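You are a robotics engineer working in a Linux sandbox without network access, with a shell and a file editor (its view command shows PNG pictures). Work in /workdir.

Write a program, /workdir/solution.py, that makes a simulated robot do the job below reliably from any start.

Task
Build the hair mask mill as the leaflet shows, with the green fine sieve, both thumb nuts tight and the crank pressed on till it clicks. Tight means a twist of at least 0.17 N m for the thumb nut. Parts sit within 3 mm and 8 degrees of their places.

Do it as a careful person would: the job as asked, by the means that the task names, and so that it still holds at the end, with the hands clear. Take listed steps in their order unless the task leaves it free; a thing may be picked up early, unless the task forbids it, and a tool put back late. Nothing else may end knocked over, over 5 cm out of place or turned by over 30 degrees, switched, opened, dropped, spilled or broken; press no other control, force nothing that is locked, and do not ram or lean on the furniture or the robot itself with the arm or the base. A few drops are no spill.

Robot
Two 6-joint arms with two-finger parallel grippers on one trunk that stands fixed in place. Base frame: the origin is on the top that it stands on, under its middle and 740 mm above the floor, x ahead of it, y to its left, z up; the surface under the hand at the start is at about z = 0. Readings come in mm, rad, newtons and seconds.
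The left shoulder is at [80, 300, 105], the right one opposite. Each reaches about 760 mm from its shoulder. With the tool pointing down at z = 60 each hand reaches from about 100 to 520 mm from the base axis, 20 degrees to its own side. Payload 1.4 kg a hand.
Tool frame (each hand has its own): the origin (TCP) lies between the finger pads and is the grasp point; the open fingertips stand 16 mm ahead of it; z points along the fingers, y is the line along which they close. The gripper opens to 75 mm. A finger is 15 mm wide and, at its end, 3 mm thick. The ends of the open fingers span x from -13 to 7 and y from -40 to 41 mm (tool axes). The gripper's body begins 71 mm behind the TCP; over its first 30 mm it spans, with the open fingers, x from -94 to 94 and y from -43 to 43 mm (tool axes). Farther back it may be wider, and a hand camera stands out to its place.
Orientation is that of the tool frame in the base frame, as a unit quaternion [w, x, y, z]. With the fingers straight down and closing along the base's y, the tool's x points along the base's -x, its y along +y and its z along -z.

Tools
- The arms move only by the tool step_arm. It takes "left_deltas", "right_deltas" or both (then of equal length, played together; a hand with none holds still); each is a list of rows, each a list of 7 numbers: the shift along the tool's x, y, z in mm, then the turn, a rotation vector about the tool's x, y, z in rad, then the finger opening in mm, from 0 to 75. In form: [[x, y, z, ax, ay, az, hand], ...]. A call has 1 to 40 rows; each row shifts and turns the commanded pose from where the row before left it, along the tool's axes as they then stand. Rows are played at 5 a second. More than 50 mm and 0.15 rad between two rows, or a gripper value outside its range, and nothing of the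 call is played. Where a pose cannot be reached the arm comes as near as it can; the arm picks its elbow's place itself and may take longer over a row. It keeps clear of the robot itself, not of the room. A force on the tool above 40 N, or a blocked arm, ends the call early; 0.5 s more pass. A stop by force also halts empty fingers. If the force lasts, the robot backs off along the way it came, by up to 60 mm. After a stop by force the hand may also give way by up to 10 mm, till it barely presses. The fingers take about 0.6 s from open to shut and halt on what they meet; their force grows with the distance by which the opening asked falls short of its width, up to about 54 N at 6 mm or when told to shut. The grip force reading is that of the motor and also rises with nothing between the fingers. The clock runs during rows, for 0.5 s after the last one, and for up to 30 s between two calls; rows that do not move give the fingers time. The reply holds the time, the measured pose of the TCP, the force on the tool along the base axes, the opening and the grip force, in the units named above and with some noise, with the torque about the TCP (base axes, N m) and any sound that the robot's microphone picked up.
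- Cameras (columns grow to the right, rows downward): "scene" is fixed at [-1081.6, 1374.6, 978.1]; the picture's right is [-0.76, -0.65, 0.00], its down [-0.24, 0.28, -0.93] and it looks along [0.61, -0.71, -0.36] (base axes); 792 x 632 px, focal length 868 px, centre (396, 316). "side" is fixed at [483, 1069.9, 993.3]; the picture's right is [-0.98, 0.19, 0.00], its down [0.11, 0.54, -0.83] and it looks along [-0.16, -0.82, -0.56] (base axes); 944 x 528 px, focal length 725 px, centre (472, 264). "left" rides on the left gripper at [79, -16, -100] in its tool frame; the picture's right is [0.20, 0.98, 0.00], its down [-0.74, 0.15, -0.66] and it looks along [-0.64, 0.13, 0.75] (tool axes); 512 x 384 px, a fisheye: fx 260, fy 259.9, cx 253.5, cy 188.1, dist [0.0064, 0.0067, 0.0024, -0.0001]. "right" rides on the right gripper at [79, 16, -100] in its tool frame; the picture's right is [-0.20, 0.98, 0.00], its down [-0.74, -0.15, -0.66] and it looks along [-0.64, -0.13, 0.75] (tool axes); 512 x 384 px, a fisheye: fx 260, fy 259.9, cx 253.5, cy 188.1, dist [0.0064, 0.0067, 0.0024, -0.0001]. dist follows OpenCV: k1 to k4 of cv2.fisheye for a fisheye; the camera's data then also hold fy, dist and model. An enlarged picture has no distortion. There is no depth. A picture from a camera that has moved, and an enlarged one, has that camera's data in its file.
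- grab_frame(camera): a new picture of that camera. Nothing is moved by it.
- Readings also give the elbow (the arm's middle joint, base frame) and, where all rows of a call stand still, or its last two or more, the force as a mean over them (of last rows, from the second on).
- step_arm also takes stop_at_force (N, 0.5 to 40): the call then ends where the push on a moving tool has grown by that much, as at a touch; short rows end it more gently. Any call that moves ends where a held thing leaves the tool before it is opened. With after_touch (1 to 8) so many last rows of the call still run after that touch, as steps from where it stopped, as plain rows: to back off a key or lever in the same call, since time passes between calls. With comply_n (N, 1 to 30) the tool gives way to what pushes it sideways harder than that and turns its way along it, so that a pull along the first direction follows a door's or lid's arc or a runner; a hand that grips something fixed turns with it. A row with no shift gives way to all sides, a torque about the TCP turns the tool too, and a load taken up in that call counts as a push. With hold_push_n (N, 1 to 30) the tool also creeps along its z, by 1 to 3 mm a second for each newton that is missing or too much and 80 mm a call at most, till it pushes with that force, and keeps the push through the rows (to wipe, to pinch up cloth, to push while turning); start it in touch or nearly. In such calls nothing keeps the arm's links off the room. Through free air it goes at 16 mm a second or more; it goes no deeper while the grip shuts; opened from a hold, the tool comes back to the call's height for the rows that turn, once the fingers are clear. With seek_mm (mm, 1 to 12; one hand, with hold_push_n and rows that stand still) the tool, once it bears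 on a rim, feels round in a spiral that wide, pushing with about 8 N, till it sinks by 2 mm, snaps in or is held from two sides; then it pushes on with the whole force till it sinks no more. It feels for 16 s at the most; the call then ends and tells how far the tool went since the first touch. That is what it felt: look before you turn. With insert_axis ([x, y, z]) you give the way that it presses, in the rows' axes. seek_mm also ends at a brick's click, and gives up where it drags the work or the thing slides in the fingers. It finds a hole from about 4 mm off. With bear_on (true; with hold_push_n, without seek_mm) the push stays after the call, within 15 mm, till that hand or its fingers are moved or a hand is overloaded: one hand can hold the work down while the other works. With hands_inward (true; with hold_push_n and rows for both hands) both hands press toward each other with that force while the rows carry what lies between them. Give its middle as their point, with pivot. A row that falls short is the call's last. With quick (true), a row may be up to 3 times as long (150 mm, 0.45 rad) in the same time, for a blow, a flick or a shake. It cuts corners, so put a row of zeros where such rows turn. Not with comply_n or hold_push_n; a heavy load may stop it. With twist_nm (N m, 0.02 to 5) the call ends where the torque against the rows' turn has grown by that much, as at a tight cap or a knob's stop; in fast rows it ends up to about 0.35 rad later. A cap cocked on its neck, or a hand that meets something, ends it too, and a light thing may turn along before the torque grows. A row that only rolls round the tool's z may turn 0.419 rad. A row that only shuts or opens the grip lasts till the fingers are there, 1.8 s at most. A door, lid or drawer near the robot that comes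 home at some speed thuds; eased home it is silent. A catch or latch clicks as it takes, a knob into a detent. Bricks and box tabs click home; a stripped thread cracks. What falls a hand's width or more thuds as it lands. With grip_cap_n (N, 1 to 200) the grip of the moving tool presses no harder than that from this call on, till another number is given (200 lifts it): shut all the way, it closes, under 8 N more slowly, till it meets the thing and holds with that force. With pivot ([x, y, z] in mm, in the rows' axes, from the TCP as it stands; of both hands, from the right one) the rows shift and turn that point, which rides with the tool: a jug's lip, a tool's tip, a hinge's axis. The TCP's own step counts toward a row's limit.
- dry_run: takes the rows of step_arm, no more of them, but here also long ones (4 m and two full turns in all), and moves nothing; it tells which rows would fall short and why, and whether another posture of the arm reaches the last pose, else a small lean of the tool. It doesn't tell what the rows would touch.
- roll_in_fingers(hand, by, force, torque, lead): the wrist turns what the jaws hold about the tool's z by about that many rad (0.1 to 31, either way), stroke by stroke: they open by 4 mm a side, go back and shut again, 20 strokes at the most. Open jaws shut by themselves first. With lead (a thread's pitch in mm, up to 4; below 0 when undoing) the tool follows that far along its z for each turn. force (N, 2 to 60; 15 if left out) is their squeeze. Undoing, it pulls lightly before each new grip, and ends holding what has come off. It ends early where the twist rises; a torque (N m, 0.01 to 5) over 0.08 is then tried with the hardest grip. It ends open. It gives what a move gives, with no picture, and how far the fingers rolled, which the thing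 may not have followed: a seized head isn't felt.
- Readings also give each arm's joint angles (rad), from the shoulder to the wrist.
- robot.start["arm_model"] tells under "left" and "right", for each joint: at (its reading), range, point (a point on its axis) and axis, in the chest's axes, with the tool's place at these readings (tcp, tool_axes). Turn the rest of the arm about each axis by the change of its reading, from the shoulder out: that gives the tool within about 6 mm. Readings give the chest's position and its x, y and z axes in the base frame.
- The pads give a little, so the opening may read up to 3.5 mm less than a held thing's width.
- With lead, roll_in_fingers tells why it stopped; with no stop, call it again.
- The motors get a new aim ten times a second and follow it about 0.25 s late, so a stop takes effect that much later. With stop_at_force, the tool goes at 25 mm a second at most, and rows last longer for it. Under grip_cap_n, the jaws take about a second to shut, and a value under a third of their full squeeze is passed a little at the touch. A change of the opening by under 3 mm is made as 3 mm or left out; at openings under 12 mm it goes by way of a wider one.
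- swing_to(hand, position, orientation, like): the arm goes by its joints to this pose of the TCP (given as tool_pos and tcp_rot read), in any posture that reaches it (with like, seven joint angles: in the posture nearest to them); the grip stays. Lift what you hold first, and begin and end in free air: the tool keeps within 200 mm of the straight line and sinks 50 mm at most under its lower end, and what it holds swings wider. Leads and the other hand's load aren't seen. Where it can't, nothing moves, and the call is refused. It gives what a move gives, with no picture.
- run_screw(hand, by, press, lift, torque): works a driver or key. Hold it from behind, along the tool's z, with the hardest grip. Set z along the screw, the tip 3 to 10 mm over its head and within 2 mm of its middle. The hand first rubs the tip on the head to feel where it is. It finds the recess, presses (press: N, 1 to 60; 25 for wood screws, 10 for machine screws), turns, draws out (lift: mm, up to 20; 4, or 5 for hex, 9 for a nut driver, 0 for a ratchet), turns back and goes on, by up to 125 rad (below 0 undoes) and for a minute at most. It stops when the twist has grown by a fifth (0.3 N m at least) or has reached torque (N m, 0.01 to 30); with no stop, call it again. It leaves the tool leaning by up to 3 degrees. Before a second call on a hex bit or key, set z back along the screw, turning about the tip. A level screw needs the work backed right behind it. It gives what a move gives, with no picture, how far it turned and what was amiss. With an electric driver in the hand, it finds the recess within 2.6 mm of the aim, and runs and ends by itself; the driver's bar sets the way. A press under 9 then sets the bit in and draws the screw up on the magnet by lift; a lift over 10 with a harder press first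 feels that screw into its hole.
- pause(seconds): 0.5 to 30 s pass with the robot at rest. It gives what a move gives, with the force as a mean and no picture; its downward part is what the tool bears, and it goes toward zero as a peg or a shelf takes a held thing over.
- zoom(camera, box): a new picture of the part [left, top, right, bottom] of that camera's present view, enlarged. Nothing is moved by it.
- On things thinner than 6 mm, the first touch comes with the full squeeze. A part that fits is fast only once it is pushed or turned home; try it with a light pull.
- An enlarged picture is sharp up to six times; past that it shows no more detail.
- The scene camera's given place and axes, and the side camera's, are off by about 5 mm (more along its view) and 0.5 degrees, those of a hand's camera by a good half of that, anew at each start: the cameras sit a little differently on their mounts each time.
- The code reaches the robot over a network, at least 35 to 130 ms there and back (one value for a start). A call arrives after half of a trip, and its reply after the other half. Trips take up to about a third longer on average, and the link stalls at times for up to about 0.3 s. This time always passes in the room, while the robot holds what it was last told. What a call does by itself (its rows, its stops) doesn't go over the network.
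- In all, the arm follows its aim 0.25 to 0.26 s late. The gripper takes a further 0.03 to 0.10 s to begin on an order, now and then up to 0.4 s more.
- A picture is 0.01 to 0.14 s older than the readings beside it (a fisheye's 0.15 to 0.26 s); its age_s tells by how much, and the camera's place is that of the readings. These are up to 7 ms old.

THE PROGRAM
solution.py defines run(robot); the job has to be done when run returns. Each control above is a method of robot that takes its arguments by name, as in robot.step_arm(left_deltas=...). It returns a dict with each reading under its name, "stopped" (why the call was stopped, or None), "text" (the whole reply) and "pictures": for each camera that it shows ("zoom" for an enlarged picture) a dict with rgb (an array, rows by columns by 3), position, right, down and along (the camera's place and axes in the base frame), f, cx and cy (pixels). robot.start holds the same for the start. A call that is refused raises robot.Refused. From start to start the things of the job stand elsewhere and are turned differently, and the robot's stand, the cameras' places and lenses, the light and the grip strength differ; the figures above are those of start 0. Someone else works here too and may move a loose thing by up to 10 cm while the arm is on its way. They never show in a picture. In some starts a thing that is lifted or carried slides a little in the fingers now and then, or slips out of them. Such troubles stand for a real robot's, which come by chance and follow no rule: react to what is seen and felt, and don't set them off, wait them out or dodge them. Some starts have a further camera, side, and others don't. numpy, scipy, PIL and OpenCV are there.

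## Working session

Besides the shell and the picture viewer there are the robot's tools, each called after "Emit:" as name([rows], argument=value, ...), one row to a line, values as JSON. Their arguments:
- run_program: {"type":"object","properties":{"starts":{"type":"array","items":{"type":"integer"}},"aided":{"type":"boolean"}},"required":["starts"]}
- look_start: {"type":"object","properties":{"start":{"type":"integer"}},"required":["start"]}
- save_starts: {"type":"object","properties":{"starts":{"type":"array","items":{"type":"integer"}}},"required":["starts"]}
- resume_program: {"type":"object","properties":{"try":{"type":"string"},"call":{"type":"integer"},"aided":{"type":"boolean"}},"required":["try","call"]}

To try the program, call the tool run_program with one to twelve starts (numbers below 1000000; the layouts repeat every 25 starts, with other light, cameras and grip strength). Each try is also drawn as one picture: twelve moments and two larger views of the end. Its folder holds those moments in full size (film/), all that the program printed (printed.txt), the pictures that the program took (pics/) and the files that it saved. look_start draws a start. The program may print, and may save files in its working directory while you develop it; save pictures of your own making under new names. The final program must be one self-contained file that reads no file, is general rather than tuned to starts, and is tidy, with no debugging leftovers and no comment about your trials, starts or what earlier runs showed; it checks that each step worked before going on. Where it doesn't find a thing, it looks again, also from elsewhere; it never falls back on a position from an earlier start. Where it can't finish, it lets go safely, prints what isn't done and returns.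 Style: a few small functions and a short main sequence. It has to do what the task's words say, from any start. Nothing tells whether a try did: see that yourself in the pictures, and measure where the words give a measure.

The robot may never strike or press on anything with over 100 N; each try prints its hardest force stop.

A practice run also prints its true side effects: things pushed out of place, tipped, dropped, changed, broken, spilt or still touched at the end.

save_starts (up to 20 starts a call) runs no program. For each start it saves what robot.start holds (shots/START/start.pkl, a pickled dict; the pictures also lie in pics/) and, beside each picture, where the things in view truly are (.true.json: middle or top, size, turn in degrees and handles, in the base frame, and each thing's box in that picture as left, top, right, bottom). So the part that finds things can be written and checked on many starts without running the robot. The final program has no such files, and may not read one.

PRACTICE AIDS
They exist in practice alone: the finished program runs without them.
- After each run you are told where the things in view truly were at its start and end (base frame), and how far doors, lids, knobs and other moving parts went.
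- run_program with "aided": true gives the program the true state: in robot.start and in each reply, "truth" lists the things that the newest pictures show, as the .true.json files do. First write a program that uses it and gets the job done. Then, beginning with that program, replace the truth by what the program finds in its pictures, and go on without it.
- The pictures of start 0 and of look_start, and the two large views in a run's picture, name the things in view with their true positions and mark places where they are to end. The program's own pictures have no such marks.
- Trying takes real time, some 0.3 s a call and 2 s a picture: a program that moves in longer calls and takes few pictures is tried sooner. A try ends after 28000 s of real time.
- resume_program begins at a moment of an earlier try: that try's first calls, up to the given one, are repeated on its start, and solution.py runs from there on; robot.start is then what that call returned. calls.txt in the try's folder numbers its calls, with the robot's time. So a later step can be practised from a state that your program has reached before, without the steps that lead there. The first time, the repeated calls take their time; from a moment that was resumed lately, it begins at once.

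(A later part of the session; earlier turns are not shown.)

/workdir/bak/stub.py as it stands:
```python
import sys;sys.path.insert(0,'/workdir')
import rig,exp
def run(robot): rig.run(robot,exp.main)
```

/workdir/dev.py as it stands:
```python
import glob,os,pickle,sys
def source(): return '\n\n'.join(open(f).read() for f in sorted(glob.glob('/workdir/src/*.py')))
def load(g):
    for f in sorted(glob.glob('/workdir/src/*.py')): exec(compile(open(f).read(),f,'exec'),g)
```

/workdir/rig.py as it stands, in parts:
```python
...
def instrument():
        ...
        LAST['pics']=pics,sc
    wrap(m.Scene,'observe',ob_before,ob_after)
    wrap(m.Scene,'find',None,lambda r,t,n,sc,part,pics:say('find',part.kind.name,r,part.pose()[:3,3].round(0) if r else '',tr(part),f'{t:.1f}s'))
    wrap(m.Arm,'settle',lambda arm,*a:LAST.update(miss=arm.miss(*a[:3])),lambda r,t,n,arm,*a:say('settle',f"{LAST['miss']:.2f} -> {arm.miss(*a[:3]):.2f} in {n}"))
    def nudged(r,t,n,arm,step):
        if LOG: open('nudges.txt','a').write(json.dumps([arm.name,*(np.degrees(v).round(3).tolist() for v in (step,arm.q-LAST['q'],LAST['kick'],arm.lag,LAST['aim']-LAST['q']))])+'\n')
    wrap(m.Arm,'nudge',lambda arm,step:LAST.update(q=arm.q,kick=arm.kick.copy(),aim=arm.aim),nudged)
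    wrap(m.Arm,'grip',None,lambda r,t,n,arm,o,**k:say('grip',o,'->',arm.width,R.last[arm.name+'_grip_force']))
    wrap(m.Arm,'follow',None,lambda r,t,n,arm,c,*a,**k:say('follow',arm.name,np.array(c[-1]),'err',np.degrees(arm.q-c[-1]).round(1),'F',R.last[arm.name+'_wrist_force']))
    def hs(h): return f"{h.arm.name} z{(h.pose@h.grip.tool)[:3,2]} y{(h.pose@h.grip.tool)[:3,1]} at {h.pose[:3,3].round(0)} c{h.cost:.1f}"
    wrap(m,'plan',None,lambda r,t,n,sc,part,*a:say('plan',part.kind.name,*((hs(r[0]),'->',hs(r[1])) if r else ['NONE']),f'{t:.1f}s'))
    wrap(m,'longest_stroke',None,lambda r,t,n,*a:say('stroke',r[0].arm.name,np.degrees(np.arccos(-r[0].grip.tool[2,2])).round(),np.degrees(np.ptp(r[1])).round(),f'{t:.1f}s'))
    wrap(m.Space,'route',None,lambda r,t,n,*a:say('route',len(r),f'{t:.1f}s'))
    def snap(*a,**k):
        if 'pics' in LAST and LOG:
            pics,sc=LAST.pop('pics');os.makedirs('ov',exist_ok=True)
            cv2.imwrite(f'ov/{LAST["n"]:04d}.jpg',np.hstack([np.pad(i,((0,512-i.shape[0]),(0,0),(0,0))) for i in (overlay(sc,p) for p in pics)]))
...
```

View /workdir/pics/a.png

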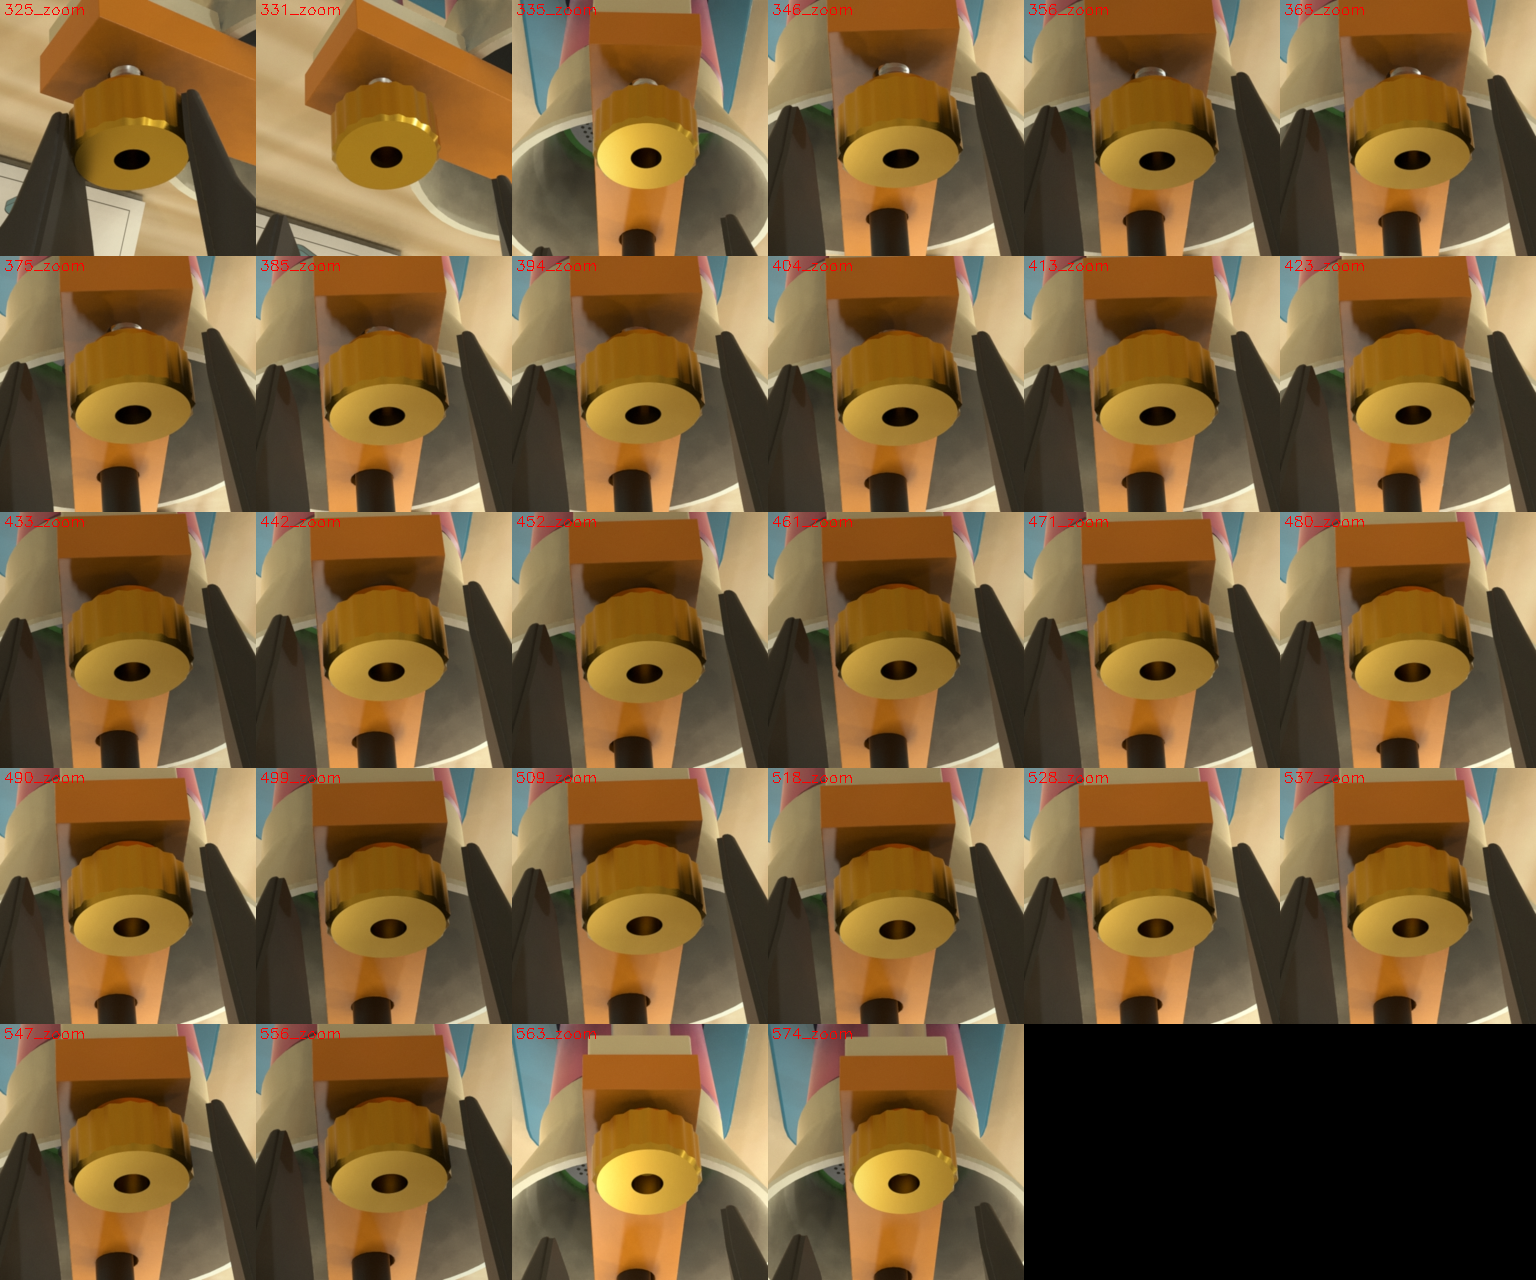

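```bash
cd /workdir; cat lay.py | head -20; ./r lay.py 2>&1 | head -40; cat build.py; grep -n "torque\|stroke\|twist" runs/029_start122/log.txt | head -30
```

```text
import json,glob,pickle,sys
import numpy as np
def things(s):
    T={}
    for f in glob.glob(f'shots/{s}/pics/*.true.json'):
        for t in json.load(open(f))['things']:
            T[(t['name'],tuple(t['centre']))]=t
    return list(T.values())
if __name__=='__main__':
  for s in range(28):
    d=pickle.load(open(f'shots/{s}/start.pkl','rb'))
    print('==',s,{c:np.round(p['position']).tolist() for c,p in d['pictures'].items()})
    print('   ','; '.join(f"{t['name']} {t['centre'][0]:.0f},{t['centre'][1]:.0f},{t['centre'][2]:.0f} y{t['yaw']:.0f}"+(f" t{t['tilt']}" if t['tilt'] else '') for t in sorted(things(s),key=lambda t:t['name']) if 'comb' not in t['name']))
== 0 {'scene': [-1082.0, 1375.0, 978.0], 'right': [322.0, -278.0, 224.0], 'left': [320.0, 278.0, 217.0], 'side': [483.0, 1070.0, 993.0]}
    bridge bar 432,-259,5 y-106; brush back 291,212,16 y-90; brush frame 423,403,4 y2; catch cup 164,-223,29 y136; crank 446,-52,10 y73 t90; fine sieve 154,-471,13 y179; mill hopper 317,-454,23 y9; mill paddle 310,-587,36 y-100; mill stand 331,-202,70 y-90; spacer ring 252,-605,5 y46; thumb nut 375,29,7 y-166; thumb nut 242,-226,7 y-104
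== 1 {'scene': [580.0, 962.0, 1193.0], 'right': [322.0, -277.0, 228.0], 'left': [320.0, 278.0, 221.0], 'side': [-1614.0, 1884.0, 1540.0]}
    bridge bar 205,150,5 y-160; brush back 291,412,16 y-90; catch cup 136,-164,29 y-172; coarse sieve 266,-152,13 y-90; crank 414,173,10 y-119 t90; fine sieve 380,-202,13 y85; mill hopper 411,-319,23 y153; mill paddle 147,-426,36 y162; spacer ring 227,-294,5 y-87; thumb nut 344,241,7 y167; thumb nut 219,41,7 y9; thumb screw 396,298,16 y-90
== 2 {'scene': [-863.0, 1278.0, 1396.0], 'right': [322.0, -277.0, 223.0], 'left': [320.0, 278.0, 207.0], 'side': [582.0, 174.0, 1394.0]}
    bridge bar 424,11,5 y-81; brush back 291,412,16 y-90; catch cup 449,-147,29 y-85; coarse sieve 266,-152,13 y-90; crank 192,5,10 y-124 t90; fine sieve 357,-136,13 y-85; mill hopper 406,-269,23 y-22; mill paddle 234,-408,36 y-171; spacer ring 193,-229,5 y-34; thumb nut 174,75,7 y-69; thumb nut 434,183,7 y-122; thumb screw 396,298,16 y-90
== 3 {'scene': [469.0, -572.0, 1357.0], 'right': [320.0, -283.0, 226.0], 'left': [320.0, 279.0, 218.0], 'side': [-1338.0, 1394.0, 466.0]}
    bridge bar 471,-493,5 y103; brush back 291,112,16 y-90; brush cushion 283,303,6 y-5; brush frame 423,303,4 y2; catch cup 125,-530,29 y61; crank 431,-156,10 y-138 t90; fine sieve 120,-634,13 y-141; mill hopper 376,-555,23 y88; mill paddle 205,-341,36 y-87; mill stand 331,-302,70 y-90; spacer ring 272,-549,5 y75; thumb nut 326,-120,7 y-152; thumb nut 191,-248,7 y-158
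== 4 {'scene': [566.0, 914.0, 1236.0], 'right': [321.0, -279.0, 223.0], 'left': [320.0, 277.0, 215.0], 'side': [-1293.0, 1480.0, 1531.0]}
    bridge bar 375,-185,5 y92; brush back 291,412,16 y-90; catch cup 137,-25,29 y90; coarse sieve 266,-152,13 y-90; crank 468,-36,10 y173 t90; fine sieve 481,-329,13 y-45; mill hopper 200,-249,23 y175; mill paddle 307,-424,36 y-5; spacer ring 310,-225,5 y-51; thumb nut 354,158,7 y-100; thumb nut 225,125,7 y-52; thumb screw 396,298,16 y-90
== 5 {'scene': [-889.0, 1684.0, 1017.0], 'right': [321.0, -279.0, 224.0], 'left': [320.0, 277.0, 216.0], 'side': [-1768.0, 1961.0, 1423.0]}
    bridge bar 432,11,5 y-101; brush back 241,462,16 y-90; catch cup 347,-347,29 y-127; crank 432,287,10 y-54 t90; fine sieve 280,-197,13 y-53; leaflet 583,-72,133 y-90; leaflet 583,518,133 y-90; mill hopper 28,-126,23 y-171; mill paddle 155,-262,36 y-177; spacer ring 360,-277,5 y167; thumb nut 276,233,7 y24; thumb screw 346,348,16 y-90
== 6 {'scene': [-1217.0, 1478.0, 1034.0], 'right': [321.0, -279.0, 223.0], 'left': [320.0, 277.0, 214.0], 'side': [-208.0, 1404.0, 1309.0]}
    bridge bar 449,91,5 y-54; brush back 291,412,16 y-90; catch cup 381,-147,29 y62; coarse sieve 266,-152,13 y-90; crank 139,47,10 y-74 t90; fine sieve 186,-104,13 y4; mill hopper 292,-316,23 y92; mill paddle 160,-349,36 y-105; spacer ring 422,-34,5 y-8; thumb nut 256,112,7 y-151; thumb nut 320,201,7 y-166; thumb screw 396,298,16 y-90
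== 7 {'scene': [-1073.0, 1178.0, 1400.0], 'right': [322.0, -278.0, 222.0], 'left': [320.0, 278.0, 214.0], 'side': [567.0, -40.0, 1398.0]}
    bridge bar 453,62,5 y-132; brush back 291,412,16 y-90; catch cup 157,3,29 y-150; coarse sieve 266,-152,13 y-90; crank 449,-78,10 y-91 t90; fine sieve 227,-303,13 y-98; mill hopper 461,-352,23 y-83; mill paddle 349,-429,36 y-53; spacer ring 281,-371,5 y-90; thumb nut 355,133,7 y-7; thumb nut 427,216,7 y64; thumb screw 396,298,16 y-90
== 8 {'scene': [422.0, 620.0, 1468.0], 'right': [322.0, -278.0, 223.0], 'left': [321.0, 278.0, 215.0], 'side': [-1646.0, 2379.0, 447.0]}
    bridge bar 191,23,5 y-104; brush back 291,412,16 y-90; catch cup 483,-397,29 y73; coarse sieve 266,-152,13 y-90; crank 471,171,10 y137 t90; fine sieve 326,-430,13 y-76; mill hopper 406,-207,23 y-71; mill paddle 179,-416,36 y25; spacer ring 182,-272,5 y-152; thumb nut 480,90,7 y-139; thumb nut 462,-69,7 y150; thumb screw 396,298,16 y-90
== 9 {'scene': [299.0, -336.0, 1427.0], 'right': [320.0, -278.0, 225.0], 'left': [319.0, 277.0, 208.0], 'side': [-1228.0, 1051.0, 1429.0]}
    bridge bar 364,-27,5 y-101; catch cup 119,0,29 y74; crank 304,162,10 y98 t90; fine sieve 228,107,13 y-73; leaflet 534,418,133 y-90; leaflet 505,-139,133 y-90; mill hopper 251,-305,23 y-11; mill paddle 409,-427,36 y124; spacer ring 312,-172,5 y-144; thumb nut 67,-142,7 y-130; thumb nut 193,180,7 y-153; thumb screw 296,248,16 y-90
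== 10 {'scene': [605.0, 1506.0, 352.0], 'right': [322.0, -278.0, 223.0], 'left': [319.0, 278.0, 215.0], 'side': [-642.0, 2265.0, 405.0]}
    bridge bar 460,-84,5 y-61; brush back 291,412,16 y-90; catch cup 478,-407,29 y-52; coarse sieve 266,-152,13 y-90; crank 477,86,10 y108 t90; fine sieve 204,63,13 y107; leaflet 633,-122,133 y-90; mill hopper 350,-268,23 y-19; mill paddle 491,-222,36 y84; thumb nut 404,153,7 y63; thumb nut 226,189,7 y146; thumb screw 396,298,16 y-90
== 11 {'scene': [381.0, -387.0, 1436.0], 'right': [322.0, -278.0, 223.0], 'left': [320.0, 279.0, 214.0], 'side': [-1465.0, 2344.0, 708.0]}
    bridge bar 435,-44,5 y98; brush back 291,312,16 y-90; catch cup 425,-405,29 y-35; coarse sieve 266,-252,13 y-90; crank 545,79,10 y-119 t90; fine sieve 302,90,13 y179; mill hopper 205,-86,23 y88; mill paddle 199,-392,36 y-10; spacer ring 410,-277,5 y99; thumb nut 355,-266,7 y165; thumb nut 390,123,7 y164; thumb screw 396,198,16 y-90
== 12 {'scene': [-787.0, 1621.0, 1126.0], 'right': [321.0, -279.0, 224.0], 'left': [321.0, 278.0, 218.0], 'side': [-1115.0, 2522.0, 938.0]}
    bridge bar 225,230,5 y143; brush back 241,462,16 y-90; catch cup 236,-353,29 y83; crank 358,232,10 y168 t90; fine sieve 126,-75,13 y-5; leaflet 566,-119,133 y-91; mill hopper 344,-197,23 y-17; mill paddle 105,-172,36 y-171; spacer ring 303,-343,5 y-136; thumb nut 428,56,7 y-124; thumb nut 121,35,7 y-78; thumb screw 346,348,16 y-90
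== 13 {'scene': [-595.0, 1303.0, 1466.0], 'right': [322.0, -278.0, 223.0], 'left': [321.0, 277.0, 214.0], 'side': [352.0, 722.0, 1465.0]}
    bridge bar 417,80,5 y100; brush back 241,462,16 y-90; catch cup 428,-329,29 y-8; crank 184,46,10 y-100 t90; fine sieve 328,-80,13 y-168; leaflet 583,-72,133 y-90; mill hopper 304,-209,23 y-6; mill paddle 160,-258,36 y-106; spacer ring 75,-44,5 y-44; thumb nut 49,106,7 y140; thumb nut 446,274,7 y147; thumb screw 346,348,16 y-90
== 14 {'scene': [-1184.0, 1613.0, 1251.0], 'right': [320.0, -278.0, 230.0], 'left': [320.0, 278.0, 230.0], 'side': [575.0, 556.0, 1308.0]}
    bridge bar 145,9,5 y-23; brush back 291,212,16 y-90; brush frame 423,403,4 y2; catch cup 216,-153,29 y93; crank 459,-69,10 y109 t90; fine sieve 456,-284,13 y86; mill hopper 367,-453,23 y11; mill paddle 65,-418,36 y119; mill stand 331,-202,70 y-90; spacer ring 388,-551,5 y-28; thumb nut 529,-5,7 y134; thumb nut 448,30,7 y-102
== 15 {'scene': [-842.0, 1774.0, 892.0], 'right': [322.0, -278.0, 223.0], 'left': [320.0, 278.0, 209.0], 'side': [-931.0, 2648.0, 702.0]}
    bridge bar 200,196,5 y3; brush back 291,462,16 y-90; catch cup 435,270,29 y-167; coarse sieve 266,-102,13 y-90; crank 427,-10,10 y-51 t90; fine sieve 129,-112,13 y79; mill hopper 264,-242,23 y1; mill paddle 456,-244,36 y146; spacer ring 485,-107,5 y-95; thumb nut 230,-36,7 y79; thumb nut 426,137,7 y154; thumb screw 396,348,16 y-90
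== 16 {'scene': [-587.0, 1672.0, 939.0], 'right': [321.0, -278.0, 222.0], 'left': [320.0, 278.0, 214.0], 'side': [-1588.0, 1351.0, 720.0]}
    bridge bar 171,28,5 y-68; brush back 291,362,16 y-90; catch cup 441,61,29 y-57; coarse sieve 266,-202,13 y-90; crank 206,162,10 y-70 t90; fine sieve 355,-195,13 y-92; mill hopper 310,-305,23 y-3; mill paddle 495,-441,36 y-118; spacer ring 192,-238,5 y-31; thumb nut 496,-27,7 y130; thumb nut 448,-33,7 y157; thumb screw 396,248,16 y-90
== 17 {'scene': [182.0, 1666.0, 416.0], 'right': [322.0, -278.0, 223.0], 'left': [321.0, 278.0, 220.0], 'side': [-1408.0, 1275.0, 1551.0]}
    bridge bar 405,110,5 y-135; brush back 291,312,16 y-90; catch cup 180,-46,29 y88; coarse sieve 266,-252,13 y-90; crank 199,105,10 y-135 t90; fine sieve 428,-255,13 y154; mill hopper 335,-387,23 y154; mill paddle 175,-422,36 y-89; spacer ring 455,-529,5 y-68; thumb nut 189,31,7 y108; thumb nut 501,-170,7 y2; thumb screw 396,198,16 y-90
== 18 {'scene': [492.0, 533.0, 1413.0], 'right': [320.0, -279.0, 225.0], 'left': [320.0, 277.0, 217.0], 'side': [-1437.0, 1144.0, 1111.0]}
    bridge bar 179,66,5 y158; brush back 291,312,16 y-90; catch cup 393,-245,29 y171; coarse sieve 266,-252,13 y-90; crank 192,-90,10 y-71 t90; fine sieve 446,-3,13 y-50; mill hopper 408,-379,23 y-39; mill paddle 146,-354,36 y158; spacer ring 191,-496,5 y-67; thumb nut 374,86,7 y-72; thumb nut 426,-151,7 y85; thumb screw 396,198,16 y-90
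== 19 {'scene': [-81.0, -18.0, 641.0], 'right': [322.0, -278.0, 223.0], 'left': [321.0, 277.0, 215.0], 'side': [-72.0, 1339.0, 1227.0]}
    bridge bar 238,-111,5 y98; brush back 291,312,16 y-90; catch cup 340,-308,29 y7; coarse sieve 266,-252,13 y-90; crank 484,-42,10 y-73 t90; fine sieve 199,-444,13 y-18; mill hopper 387,-456,23 y-25; mill paddle 460,-232,36 y-100; spacer ring 371,-237,5 y78; thumb nut 242,143,7 y-70; thumb nut 344,114,7 y57; thumb screw 396,198,16 y-90
import dev,sys,shutil
if sys.argv[1]=='final': open('/workdir/solution.py','w').write(dev.source())
else: shutil.copy('/workdir/bak/stub.py','/workdir/solution.py')
363: 264  stroke right 10.0 168.0 0.3s
532: 390    !! step_arm ['stopped in row 4 (right hand): the torque grew by the amount asked; the commanded pose is now the measured one'] ['stopped in row 4 (right hand)']
545: 399    !! step_arm ['stopped in row 5 (right hand): the torque grew by the amount asked; the commanded pose is now the measured one'] ['stopped in row 5 (right hand)']
614: 451  stroke right 10.0 168.0 0.3s
797: 576    !! step_arm ['stopped in row 5 (right hand): the torque grew by the amount asked; the commanded pose is now the measured one'] ['stopped in row 5 (right hand)']
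811: 585    !! step_arm ['stopped in row 4 (right hand): the torque grew by the amount asked; the commanded pose is now the measured one'] ['stopped in row 4 (right hand)']
```

```bash
cd /workdir; sed -i "s/'F',R.last\[arm.name+'_wrist_force'\]))/'F',R.last[arm.name+'_wrist_force'],'T',R.last[arm.name+'_torque'],*(['w',R.last[arm.name+'_gripper_width'],R.last[arm.name+'_grip_force']] if 'twist_nm' in k else [])))/" rig.py; grep -c "_torque" rig.py; echo '{"skip":0,"keep":0}' > cfg.json; ./r build.py stub; cat solution.py
```

```text
1
import sys;sys.path.insert(0,'/workdir')
import rig,exp
def run(robot): rig.run(robot,exp.main)
```

Emit:
run_program(starts=[201,215], aided=true)

```text
start 201: the program ran to its end; ended at 1400 s after 907 calls; force stops 0; side effects: none; picture: runs/032_start201/film.png
truly, at the start (base frame, mm): catch cup middle [136.0, -164.0, 29.0], turned -172.0 degrees; mill hopper middle [411.0, -319.0, 23.0], turned 153.0 degrees; fine sieve middle [380.0, -202.0, 13.0], turned 85.0 degrees; mill paddle middle [147.0, -426.0, 36.0], turned 162.0 degrees; bridge bar middle [205.0, 150.0, 5.0], turned -160.0 degrees; spacer ring middle [227.0, -294.0, 5.0], turned -87.0 degrees; thumb nut middle [344.0, 241.0, 7.0], turned 167.0 degrees; thumb nut middle [219.0, 41.0, 7.0], turned 9.0 degrees; crank middle [414.0, 173.0, 10.0], turned -119.0 degrees; thumb screw middle [396.0, 298.0, 16.0], turned -90.0 degrees; yellow comb row middle [411.0, 361.0, 21.0], turned -90.0 degrees; red comb row middle [411.0, 397.0, 21.0], turned -90.0 degrees; blue comb row middle [411.0, 433.0, 21.0], turned -90.0 degrees; brush back middle [291.0, 412.0, 16.0], turned -90.0 degrees; green comb row middle [411.0, 469.0, 21.0],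 turned -90.0 degrees; coarse sieve middle [266.0, -152.0, 13.0], turned -90.0 degrees
truly, at the end (base frame, mm): catch cup middle [329.0, 0.0, 43.0], turned -150.0 degrees; mill hopper middle [330.0, -1.0, 97.0], turned -91.0 degrees; fine sieve middle [329.0, -2.0, 90.0], turned 117.0 degrees; mill paddle middle [326.0, -1.0, 116.0], turned -88.0 degrees; bridge bar middle [330.0, -1.0, 125.0], turned -93.0 degrees; spacer ring middle [330.0, -1.0, 134.0], turned -149.0 degrees; thumb nut middle [328.0, -61.0, 137.0], turned 63.0 degrees; thumb nut middle [331.0, 59.0, 137.0], turned 5.0 degrees; crank middle [329.0, -19.0, 159.0], turned -91.0 degrees; brush back middle [291.0, 412.0, 16.0], turned -90.0 degrees; thumb screw middle [396.0, 298.0, 16.0], turned -90.0 degrees; coarse sieve middle [266.0, -152.0, 13.0], turned -90.0 degrees; yellow comb row middle [411.0, 361.0, 21.0], turned -90.0 degrees; red comb row middle [411.0, 397.0, 21.0], turned -90.0 degrees; blue comb row middle [411.0, 433.0, 21.0], turned -90.0 degrees; green comb row middle [411.0, 469.0, 21.0], turned -90.0 degrees
  94  >> Trying again: the right arm was stopped: stopped in row 5 (right hand): the held thing left the tool; the commanded pose is now the measured one.
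 497 >> Trying again: the left arm was stopped: stopped in row 15 (left hand): the held thing left the tool; the commanded pose is now the measured one.
 533  >> Trying again: the thumb nut is not where it was.
 907 >> The mill is built.
 907 calls 907 pics 290 t 1400 wall 2310 cpu 151

start 215: the program ran to its end; ended at 1124 s after 739 calls; force stops 0; side effects: none; picture: runs/032_start215/film.png
truly, at the start (base frame, mm): catch cup middle [435.0, 270.0, 29.0], turned -167.0 degrees; mill hopper middle [264.0, -242.0, 23.0], turned 1.0 degrees; fine sieve middle [129.0, -112.0, 13.0], turned 79.0 degrees; mill paddle middle [456.0, -244.0, 36.0], turned 146.0 degrees; bridge bar middle [200.0, 196.0, 5.0], turned 3.0 degrees; spacer ring middle [485.0, -107.0, 5.0], turned -95.0 degrees; thumb nut middle [230.0, -36.0, 7.0], turned 79.0 degrees; thumb nut middle [426.0, 137.0, 7.0], turned 154.0 degrees; crank middle [427.0, -10.0, 10.0], turned -51.0 degrees; thumb screw middle [396.0, 348.0, 16.0], turned -90.0 degrees; yellow comb row middle [411.0, 411.0, 21.0], turned -90.0 degrees; red comb row middle [411.0, 447.0, 21.0], turned -90.0 degrees; blue comb row middle [411.0, 483.0, 21.0], turned -90.0 degrees; brush back middle [291.0, 462.0, 16.0], turned -90.0 degrees; green comb row middle [411.0, 519.0, 21.0], turned -90.0 degrees; coarse sieve middle [266.0, -102.0, 13.0], turned -90.0 degrees
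truly, at the end (base frame, mm): catch cup middle [326.0, 45.0, 43.0], turned 122.0 degrees; mill hopper middle [326.0, 45.0, 97.0], turned 94.0 degrees; fine sieve middle [327.0, 45.0, 90.0], turned 145.0 degrees; mill paddle middle [324.0, 46.0, 116.0], turned -87.0 degrees; bridge bar middle [328.0, 45.0, 125.0], turned -86.0 degrees; spacer ring middle [328.0, 45.0, 134.0], turned -87.0 degrees; thumb nut middle [322.0, 104.0, 137.0], turned 133.0 degrees; thumb nut middle [332.0, -15.0, 137.0], turned 164.0 degrees; crank middle [328.0, 28.0, 159.0], turned -88.0 degrees; thumb screw middle [396.0, 348.0, 16.0], turned -90.0 degrees; brush back middle [291.0, 462.0, 16.0], turned -90.0 degrees; yellow comb row middle [411.0, 411.0, 21.0], turned -90.0 degrees; red comb row middle [411.0, 447.0, 21.0], turned -90.0 degrees; blue comb row middle [411.0, 483.0, 21.0], turned -90.0 degrees; coarse sieve middle [266.0, -102.0, 13.0], turned -90.0 degrees; mill stand middle [327.0, 45.0, 70.0], turned -86.0 degrees
 739 >> The mill is built.
 739 calls 739 pics 246 t 1124 wall 1790 cpu 131
```

```bash
cd /workdir; awk '/FASTEN/{f=1} /MOUNT/{f=0} f' runs/032_start201/log.txt | grep -v "obs \|route" | grep "FASTEN\|stroke\|!!\| w \|rel \|grip 0" | sed 's/follow [a-z]* \[[^]]*\]//; s/step_arm .*the torque.*/TWIST STOP/' | cut -c1-170
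```

```text
 305 FASTEN thumb nut true [331.0, 58.0, 143.0] y40.0 t0
 305  stroke left 10.0 112.0 0.3s
 309  rel thumb nut [ 0.2 -0.   6.5 -0.1  0.1  0. ] true [331.0, 58.0, 143.0] y40.0 t0
 312  grip 0 -> 21.8 17.7
 314   err [-0.2  0.2 -0.6  0.5  0.2 -0. ] F [0.2, 0.8, -0.8] T [-0.02, 0.01, -0.04] w 21.8 17.5
 319  rel thumb nut [ 0.3 -0.   6.3 -0.   0.1  0. ] true [331.0, 58.0, 143.0] y-73.0 t0
 321  grip 0 -> 22.4 17.5
 323   err [ 0.5  0.1  1.8 -1.3 -0.8 -0.5] F [-0.4, 0.3, 0.3] T [0.04, 0.03, 0.01] w 22.4 18.4
 328  rel thumb nut [ 0.3 -0.   6.4 -0.1  0.   0. ] true [331.0, 58.0, 142.0] y175.0 t0
 330  grip 0 -> 22.1 17.9
 332   err [ 0.4 -0.   2.  -1.2 -0.2 -0.7] F [1.0, -0.8, 0.4] T [0.08, 0.01, 0.01] w 21.8 18.3
 337  rel thumb nut [ 0.4 -0.   5.8 -0.   0.  -0. ] true [331.0, 58.0, 142.0] y69.0 t0
 339  grip 0 -> 22.1 17.6
 341   err [ 0.5  0.   1.8 -1.3 -0.7 -0.7] F [-0.3, 1.4, -0.8] T [-0.03, 0.03, 0.01] w 22.1 17.9
 346  rel thumb nut [ 0.4 -0.   5.7 -0.1  0.  -0. ] true [331.0, 58.0, 142.0] y-45.0 t0
 348  grip 0 -> 22.4 17.5
 350   err [ 0.6 -0.   1.9 -1.1 -0.3 -0.9] F [-1.3, 0.3, -0.1] T [0.13, -0.02, 0.06] w 22.4 17.4
 355  rel thumb nut [ 0.4  0.   5.4 -0.1  0.   0. ] true [331.0, 58.0, 141.0] y-151.0 t0
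 357  grip 0 -> 22.1 17.9
 359   err [ 0.4 -0.2  1.9 -1.4 -0.6 -0.4] F [1.1, -0.8, 0.6] T [0.1, 0.09, 0.0] w 21.8 17.7
 364  rel thumb nut [ 0.4  0.   5.  -0.1 -0.   0. ] true [331.0, 59.0, 141.0] y98.0 t0
 366  grip 0 -> 22.1 18.0
 368   err [ 0.4 -0.1  1.7 -1.4 -0.8 -1.2] F [0.2, 0.2, -0.3] T [0.05, 0.0, -0.03] w 22.1 17.3
 373  rel thumb nut [ 0.5 -0.   4.5 -0.1 -0.   0. ] true [331.0, 59.0, 141.0] y-16.0 t0
 375  grip 0 -> 22.4 17.7
 377   err [ 0.4  0.   1.4 -1.4 -0.8 -0.9] F [1.1, -1.1, 1.1] T [0.17, 0.05, 0.05] w 22.4 18.0
 382  rel thumb nut [ 0.5 -0.1  4.  -0.  -0.   0. ] true [331.0, 59.0, 140.0] y-128.0 t0
 384  grip 0 -> 22.4 17.8
 386   err [ 0.4 -0.   1.6 -1.1 -0.2 -1.3] F [0.3, -1.0, -0.2] T [0.04, -0.01, -0.02] w 22.1 17.8
 391  rel thumb nut [ 0.5 -0.1  4.2  0.  -0.1  0. ] true [331.0, 59.0, 140.0] y128.0 t0
 393  grip 0 -> 21.8 17.2
 395   err [ 0.7 -0.   1.8 -0.6  0.7 -2. ] F [-0.6, -0.8, 0.1] T [0.17, 0.12, 0.09] w 21.8 17.9
 400  rel thumb nut [ 0.5 -0.1  4.2  0.  -0.2 -0. ] true [331.0, 59.0, 140.0] y18.0 t0
 402  grip 0 -> 22.4 17.1
 404   err [ 0.5 -0.1  1.8 -1.2  0.2 -1.3] F [-0.5, 0.5, -0.2] T [0.09, -0.08, 0.01] w 22.4 18.7
 409  rel thumb nut [ 0.5 -0.1  3.6  0.1 -0.2 -0. ] true [331.0, 59.0, 140.0] y-90.0 t0
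 411  grip 0 -> 21.8 17.7
 413   err [ 0.6 -0.1  1.5 -1.1 -0.7 -0.5] F [-0.9, 1.0, 0.1] T [0.1, -0.01, -0.05] w 21.8 18.1
 418  rel thumb nut [ 0.5 -0.1  3.5  0.1 -0.3 -0. ] true [331.0, 59.0, 139.0] y159.0 t0
 420  grip 0 -> 22.1 18.4
 422   err [ 0.6 -0.2  1.8 -0.8  0.9 -2.1] F [0.6, -1.0, -1.1] T [0.22, 0.07, 0.07] w 21.8 18.8
 427  rel thumb nut [ 0.5 -0.1  2.9  0.1 -0.3 -0. ] true [331.0, 59.0, 139.0] y50.0 t0
 429  grip 0 -> 22.1 17.3
 431   err [ 0.9 -0.3  2.1 -0.4  1.3 -2.2] F [1.7, 0.3, 0.0] T [0.17, 0.11, 0.05] w 21.6 17.4
 436  rel thumb nut [ 0.4 -0.2  2.8  0.1 -0.4  0. ] true [331.0, 60.0, 139.0] y-47.0 t0
 438  grip 0 -> 22.1 17.8
 440   err [ 0.4 -0.1  1.2 -1.  -0.7 -0.6] F [1.0, -1.2, 0.3] T [0.04, 0.01, -0.08] w 22.1 17.8
 445  rel thumb nut [ 0.4 -0.2  2.4  0.2 -0.4  0. ] true [331.0, 60.0, 138.0] y-160.0 t0
 447  grip 0 -> 21.8 18.1
 449   err [ 0.9 -0.1  1.8  0.   1.6 -2.5] F [0.9, -1.0, 0.1] T [0.18, 0.15, 0.09] w 21.6 17.2
 454  rel thumb nut [ 0.4 -0.2  1.8  0.1 -0.4 -0. ] true [331.0, 60.0, 138.0] y103.0 t0
 456  grip 0 -> 22.1 18.4
 458   err [ 0.8 -0.1  1.6 -0.2  1.1 -2. ] F [0.3, 0.5, -0.5] T [0.17, 0.13, 0.0] w 22.1 18.7
 463  rel thumb nut [ 0.3 -0.2  2.   0.2 -0.5 -0. ] true [331.0, 60.0, 138.0] y-4.0 t0
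 465  grip 0 -> 21.8 17.9
 467   err [ 0.8 -0.3  1.7 -0.5  1.1 -2.7] F [0.4, -0.1, 0.2] T [0.18, 0.18, 0.09] w 21.6 17.9
 472  rel thumb nut [ 0.2 -0.3  1.5  0.2 -0.6  0. ] true [331.0, 60.0, 138.0] y-106.0 t0
 474  grip 0 -> 20.2 46.3
 476   err [ 1.2 -0.5  2.2 -0.2  1.8 -4.5] F [0.7, 0.8, -0.5] T [0.02, 0.34, 0.17] w 19.9 45.3
 481  rel thumb nut [ 0.2 -0.3  1.   0.2 -0.6  0. ] true [332.0, 60.0, 137.0] y153.0 t0
 483  grip 0 -> 21.3 46.2
 485   err [ 0.7 -0.4  1.8 -0.9  0.6 -2.3] F [-0.1, 0.8, 0.0] T [0.41, 0.18, 0.06] w 21.3 45.2
 490  rel thumb nut [ 0.2 -0.3  0.8  0.2 -0.6  0. ] true [332.0, 59.0, 137.0] y46.0 t0
 492  grip 0 -> 21.6 44.6
 493    !! step_arm ['stopped in row 15 (left hand): the held thing left the tool; the commanded pose is now the measured one'] ['stopped in row 15 (left hand)']
 497 FASTEN thumb nut true [331.0, 59.0, 137.0] y8.0 t0
 497  stroke left 10.0 140.0 0.3s
 501  rel thumb nut [ 0.2 -0.3  0.9  0.2 -0.6 -0. ] true [331.0, 59.0, 137.0] y8.0 t0
 504  grip 0 -> 21.6 45.5
 506   err [ 0.3 -0.   0.4 -1.  -1.  -3. ] F [-0.8, -0.6, 0.0] T [0.09, -0.01, 0.08] w 21.6 45.6
 511  rel thumb nut [ 0.4 -0.4  1.   0.3 -0.6  0. ] true [332.0, 59.0, 137.0] y5.0 t0
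 513  grip 0 -> 21.8 46.1
 514    !! TWIST STOP
 515   err [   3.8    0.1    0.8   -2.6   17.5 -124. ] F [-0.5, -0.4, -0.5] T [0.18, 0.1, 0.03] w 21.3 43.7
 520  rel thumb nut [ 0.6 -0.4  0.9  0.3 -0.6  0. ] true [332.0, 59.0, 137.0] y5.0 t0
 522  grip 0 -> 21.8 45.9
 523    !! TWIST STOP
 524   err [   3.9    0.     0.6   -2.5   17.4 -123.3] F [0.4, 0.5, 0.2] T [-0.12, 0.0, 0.0] w 21.3 43.3
 614 FASTEN thumb nut true [329.0, -61.0, 143.0] y93.0 t0
 614  stroke right 20.0 126.0 0.3s
 620  rel thumb nut [ 0.3  0.8  6.5 -0.   0.1 -0. ] true [329.0, -61.0, 143.0] y93.0 t0
 623  grip 0 -> 21.6 17.5
 625   err [-0.2  0.1 -0.4  0.2 -0.2 -0.4] F [-0.1, 0.0, 0.8] T [-0.14, 0.13, 0.03] w 21.6 18.0
 630  rel thumb nut [0.3 0.8 6.2 0.  0.1 0. ] true [329.0, -61.0, 143.0] y-34.0 t0
 632  grip 0 -> 21.6 17.1
 634   err [-0.3  0.   0.2 -0.6 -0.6 -0.3] F [-0.2, 0.5, 0.6] T [-0.13, 0.05, -0.01] w 21.6 17.9
 639  rel thumb nut [ 0.4  0.8  5.9  0.   0.1 -0. ] true [329.0, -61.0, 142.0] y-160.0 t0
 641  grip 0 -> 21.8 17.7
 643   err [-0.3  0.2  0.  -0.4 -0.5 -0.1] F [0.7, -0.3, -0.6] T [-0.05, 0.03, -0.01] w 21.8 17.5
 648  rel thumb nut [0.4 0.8 5.5 0.  0.1 0. ] true [329.0, -61.0, 142.0] y76.0 t0
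 650  grip 0 -> 22.1 17.9
 652   err [-0.2  0.1 -0.  -0.3 -0.4 -0. ] F [-0.6, 0.1, 0.2] T [-0.1, 0.02, -0.01] w 22.1 17.7
 657  rel thumb nut [ 0.4  0.8  5.2  0.   0.1 -0. ] true [329.0, -61.0, 142.0] y-49.0 t0
 659  grip 0 -> 22.1 18.0
 661   err [-0.2 -0.1  0.5 -0.7 -0.  -0.5] F [0.1, 0.1, 0.2] T [-0.11, 0.08, 0.05] w 22.1 17.6
 666  rel thumb nut [0.4 0.8 4.7 0.  0.1 0. ] true [329.0, -61.0, 141.0] y-175.0 t0
 668  grip 0 -> 21.8 17.8
 670   err [-0.3  0.2 -0.1 -0.3 -0.3 -0.2] F [0.8, 0.3, 0.7] T [0.02, -0.04, 0.05] w 21.8 17.6
 675  rel thumb nut [0.4 0.8 4.4 0.  0.1 0. ] true [329.0, -61.0, 141.0] y57.0 t0
 677  grip 0 -> 21.6 17.2
 679   err [-0.2  0.2  0.  -0.3 -0.4 -0.1] F [-0.5, 0.4, 0.3] T [-0.05, 0.05, 0.02] w 21.6 17.9
 684  rel thumb nut [0.4 0.9 4.1 0.  0.1 0. ] true [328.0, -61.0, 140.0] y-69.0 t0
 686  grip 0 -> 21.8 18.2
 688   err [-0.2  0.4 -0.3  0.1  0.  -0.3] F [0.3, 0.2, 0.9] T [-0.12, 0.08, -0.08] w 21.6 17.8
 693  rel thumb nut [0.4 0.9 3.8 0.  0.1 0. ] true [328.0, -61.0, 140.0] y167.0 t0
 695  grip 0 -> 22.1 17.8
 697   err [-0.2  0.2  0.  -0.3 -0.3 -0.1] F [0.1, 0.6, 0.3] T [-0.03, -0.02, -0.05] w 22.1 17.3
 702  rel thumb nut [ 0.4  0.9  3.4  0.   0.2 -0. ] true [328.0, -61.0, 140.0] y43.0 t0
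 704  grip 0 -> 22.1 17.8
 706   err [-0.2  0.3 -0.1 -0.1 -0.1 -0.2] F [-0.1, 0.0, 0.2] T [-0.12, 0.03, 0.02] w 22.1 17.5
 711  rel thumb nut [ 0.3  0.9  3.   0.   0.2 -0. ] true [328.0, -61.0, 139.0] y-83.0 t0
 713  grip 0 -> 21.8 18.2
 715   err [-0.3 -0.2  0.5 -0.7  0.1 -0.3] F [0.5, 0.0, 0.4] T [-0.05, -0.05, -0.01] w 21.8 17.9
 720  rel thumb nut [0.3 0.9 2.6 0.  0.2 0. ] true [328.0, -61.0, 139.0] y149.0 t0
 722  grip 0 -> 21.6 17.4
 724   err [-0.2 -0.1  0.5 -0.8 -0.4 -0.2] F [0.4, 1.1, 0.2] T [-0.06, 0.07, -0.05] w 21.6 18.6
 729  rel thumb nut [0.3 0.9 2.3 0.  0.2 0. ] true [328.0, -61.0, 139.0] y23.0 t0
 731  grip 0 -> 21.8 17.2
 733   err [-0.2  0.1  0.1 -0.2 -0.1  0.1] F [-0.3, -1.2, -0.2] T [-0.01, 0.01, 0.01] w 21.6 18.2
 738  rel thumb nut [ 0.3  0.9  2.   0.   0.2 -0. ] true [328.0, -61.0, 138.0] y-101.0 t0
 740  grip 0 -> 22.1 17.4
 742   err [-0.2  0.2 -0.1 -0.1 -0.1  0. ] F [-0.2, -0.2, 0.3] T [-0.03, -0.02, 0.0] w 21.8 17.6
 747  rel thumb nut [0.3 0.9 1.6 0.  0.2 0. ] true [328.0, -61.0, 138.0] y135.0 t0
 749  grip 0 -> 21.8 46.1
 751   err [-0.2 -0.   0.5 -0.8 -0.1 -0.3] F [-0.6, -0.5, -0.6] T [-0.1, 0.02, 0.01] w 21.8 46.3
 756  rel thumb nut [0.3 0.9 1.3 0.1 0.2 0. ] true [328.0, -61.0, 138.0] y9.0 t0
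 758  grip 0 -> 21.6 46.3
 760   err [-0.3 -0.1  0.4 -0.6  0.1 -0.4] F [0.2, 0.1, 0.4] T [-0.24, 0.13, 0.01] w 21.6 46.2
 765  rel thumb nut [ 0.3  0.9  0.9  0.1  0.2 -0. ] true [328.0, -61.0, 137.0] y-119.0 t0
 767  grip 0 -> 21.3 46.5
 769   err [-0.2 -0.2  0.6 -0.8  0.1 -0.5] F [0.9, 0.2, -0.5] T [-0.24, 0.17, 0.02] w 21.3 45.6
 774  rel thumb nut [ 0.3  0.9  0.6  0.1  0.2 -0. ] true [328.0, -61.0, 137.0] y114.0 t0
 776  grip 0 -> 21.3 45.7
 777    !! TWIST STOP
 778   err [ -3.2  -5.2   7.9 -13.3  23.1 -77.3] F [-0.2, 0.4, -0.3] T [-0.01, 0.15, 0.0] w 21.3 45.4
 783  rel thumb nut [0.3 0.9 0.5 0.1 0.2 0. ] true [328.0, -61.0, 137.0] y69.0 t0
 785  grip 0 -> 21.6 45.8
 786    !! TWIST STOP
 787   err [ -4.   -4.    6.   -9.8  29.9 -99.2] F [1.2, 0.5, 1.1] T [-0.01, 0.1, 0.11] w 21.3 43.3
```

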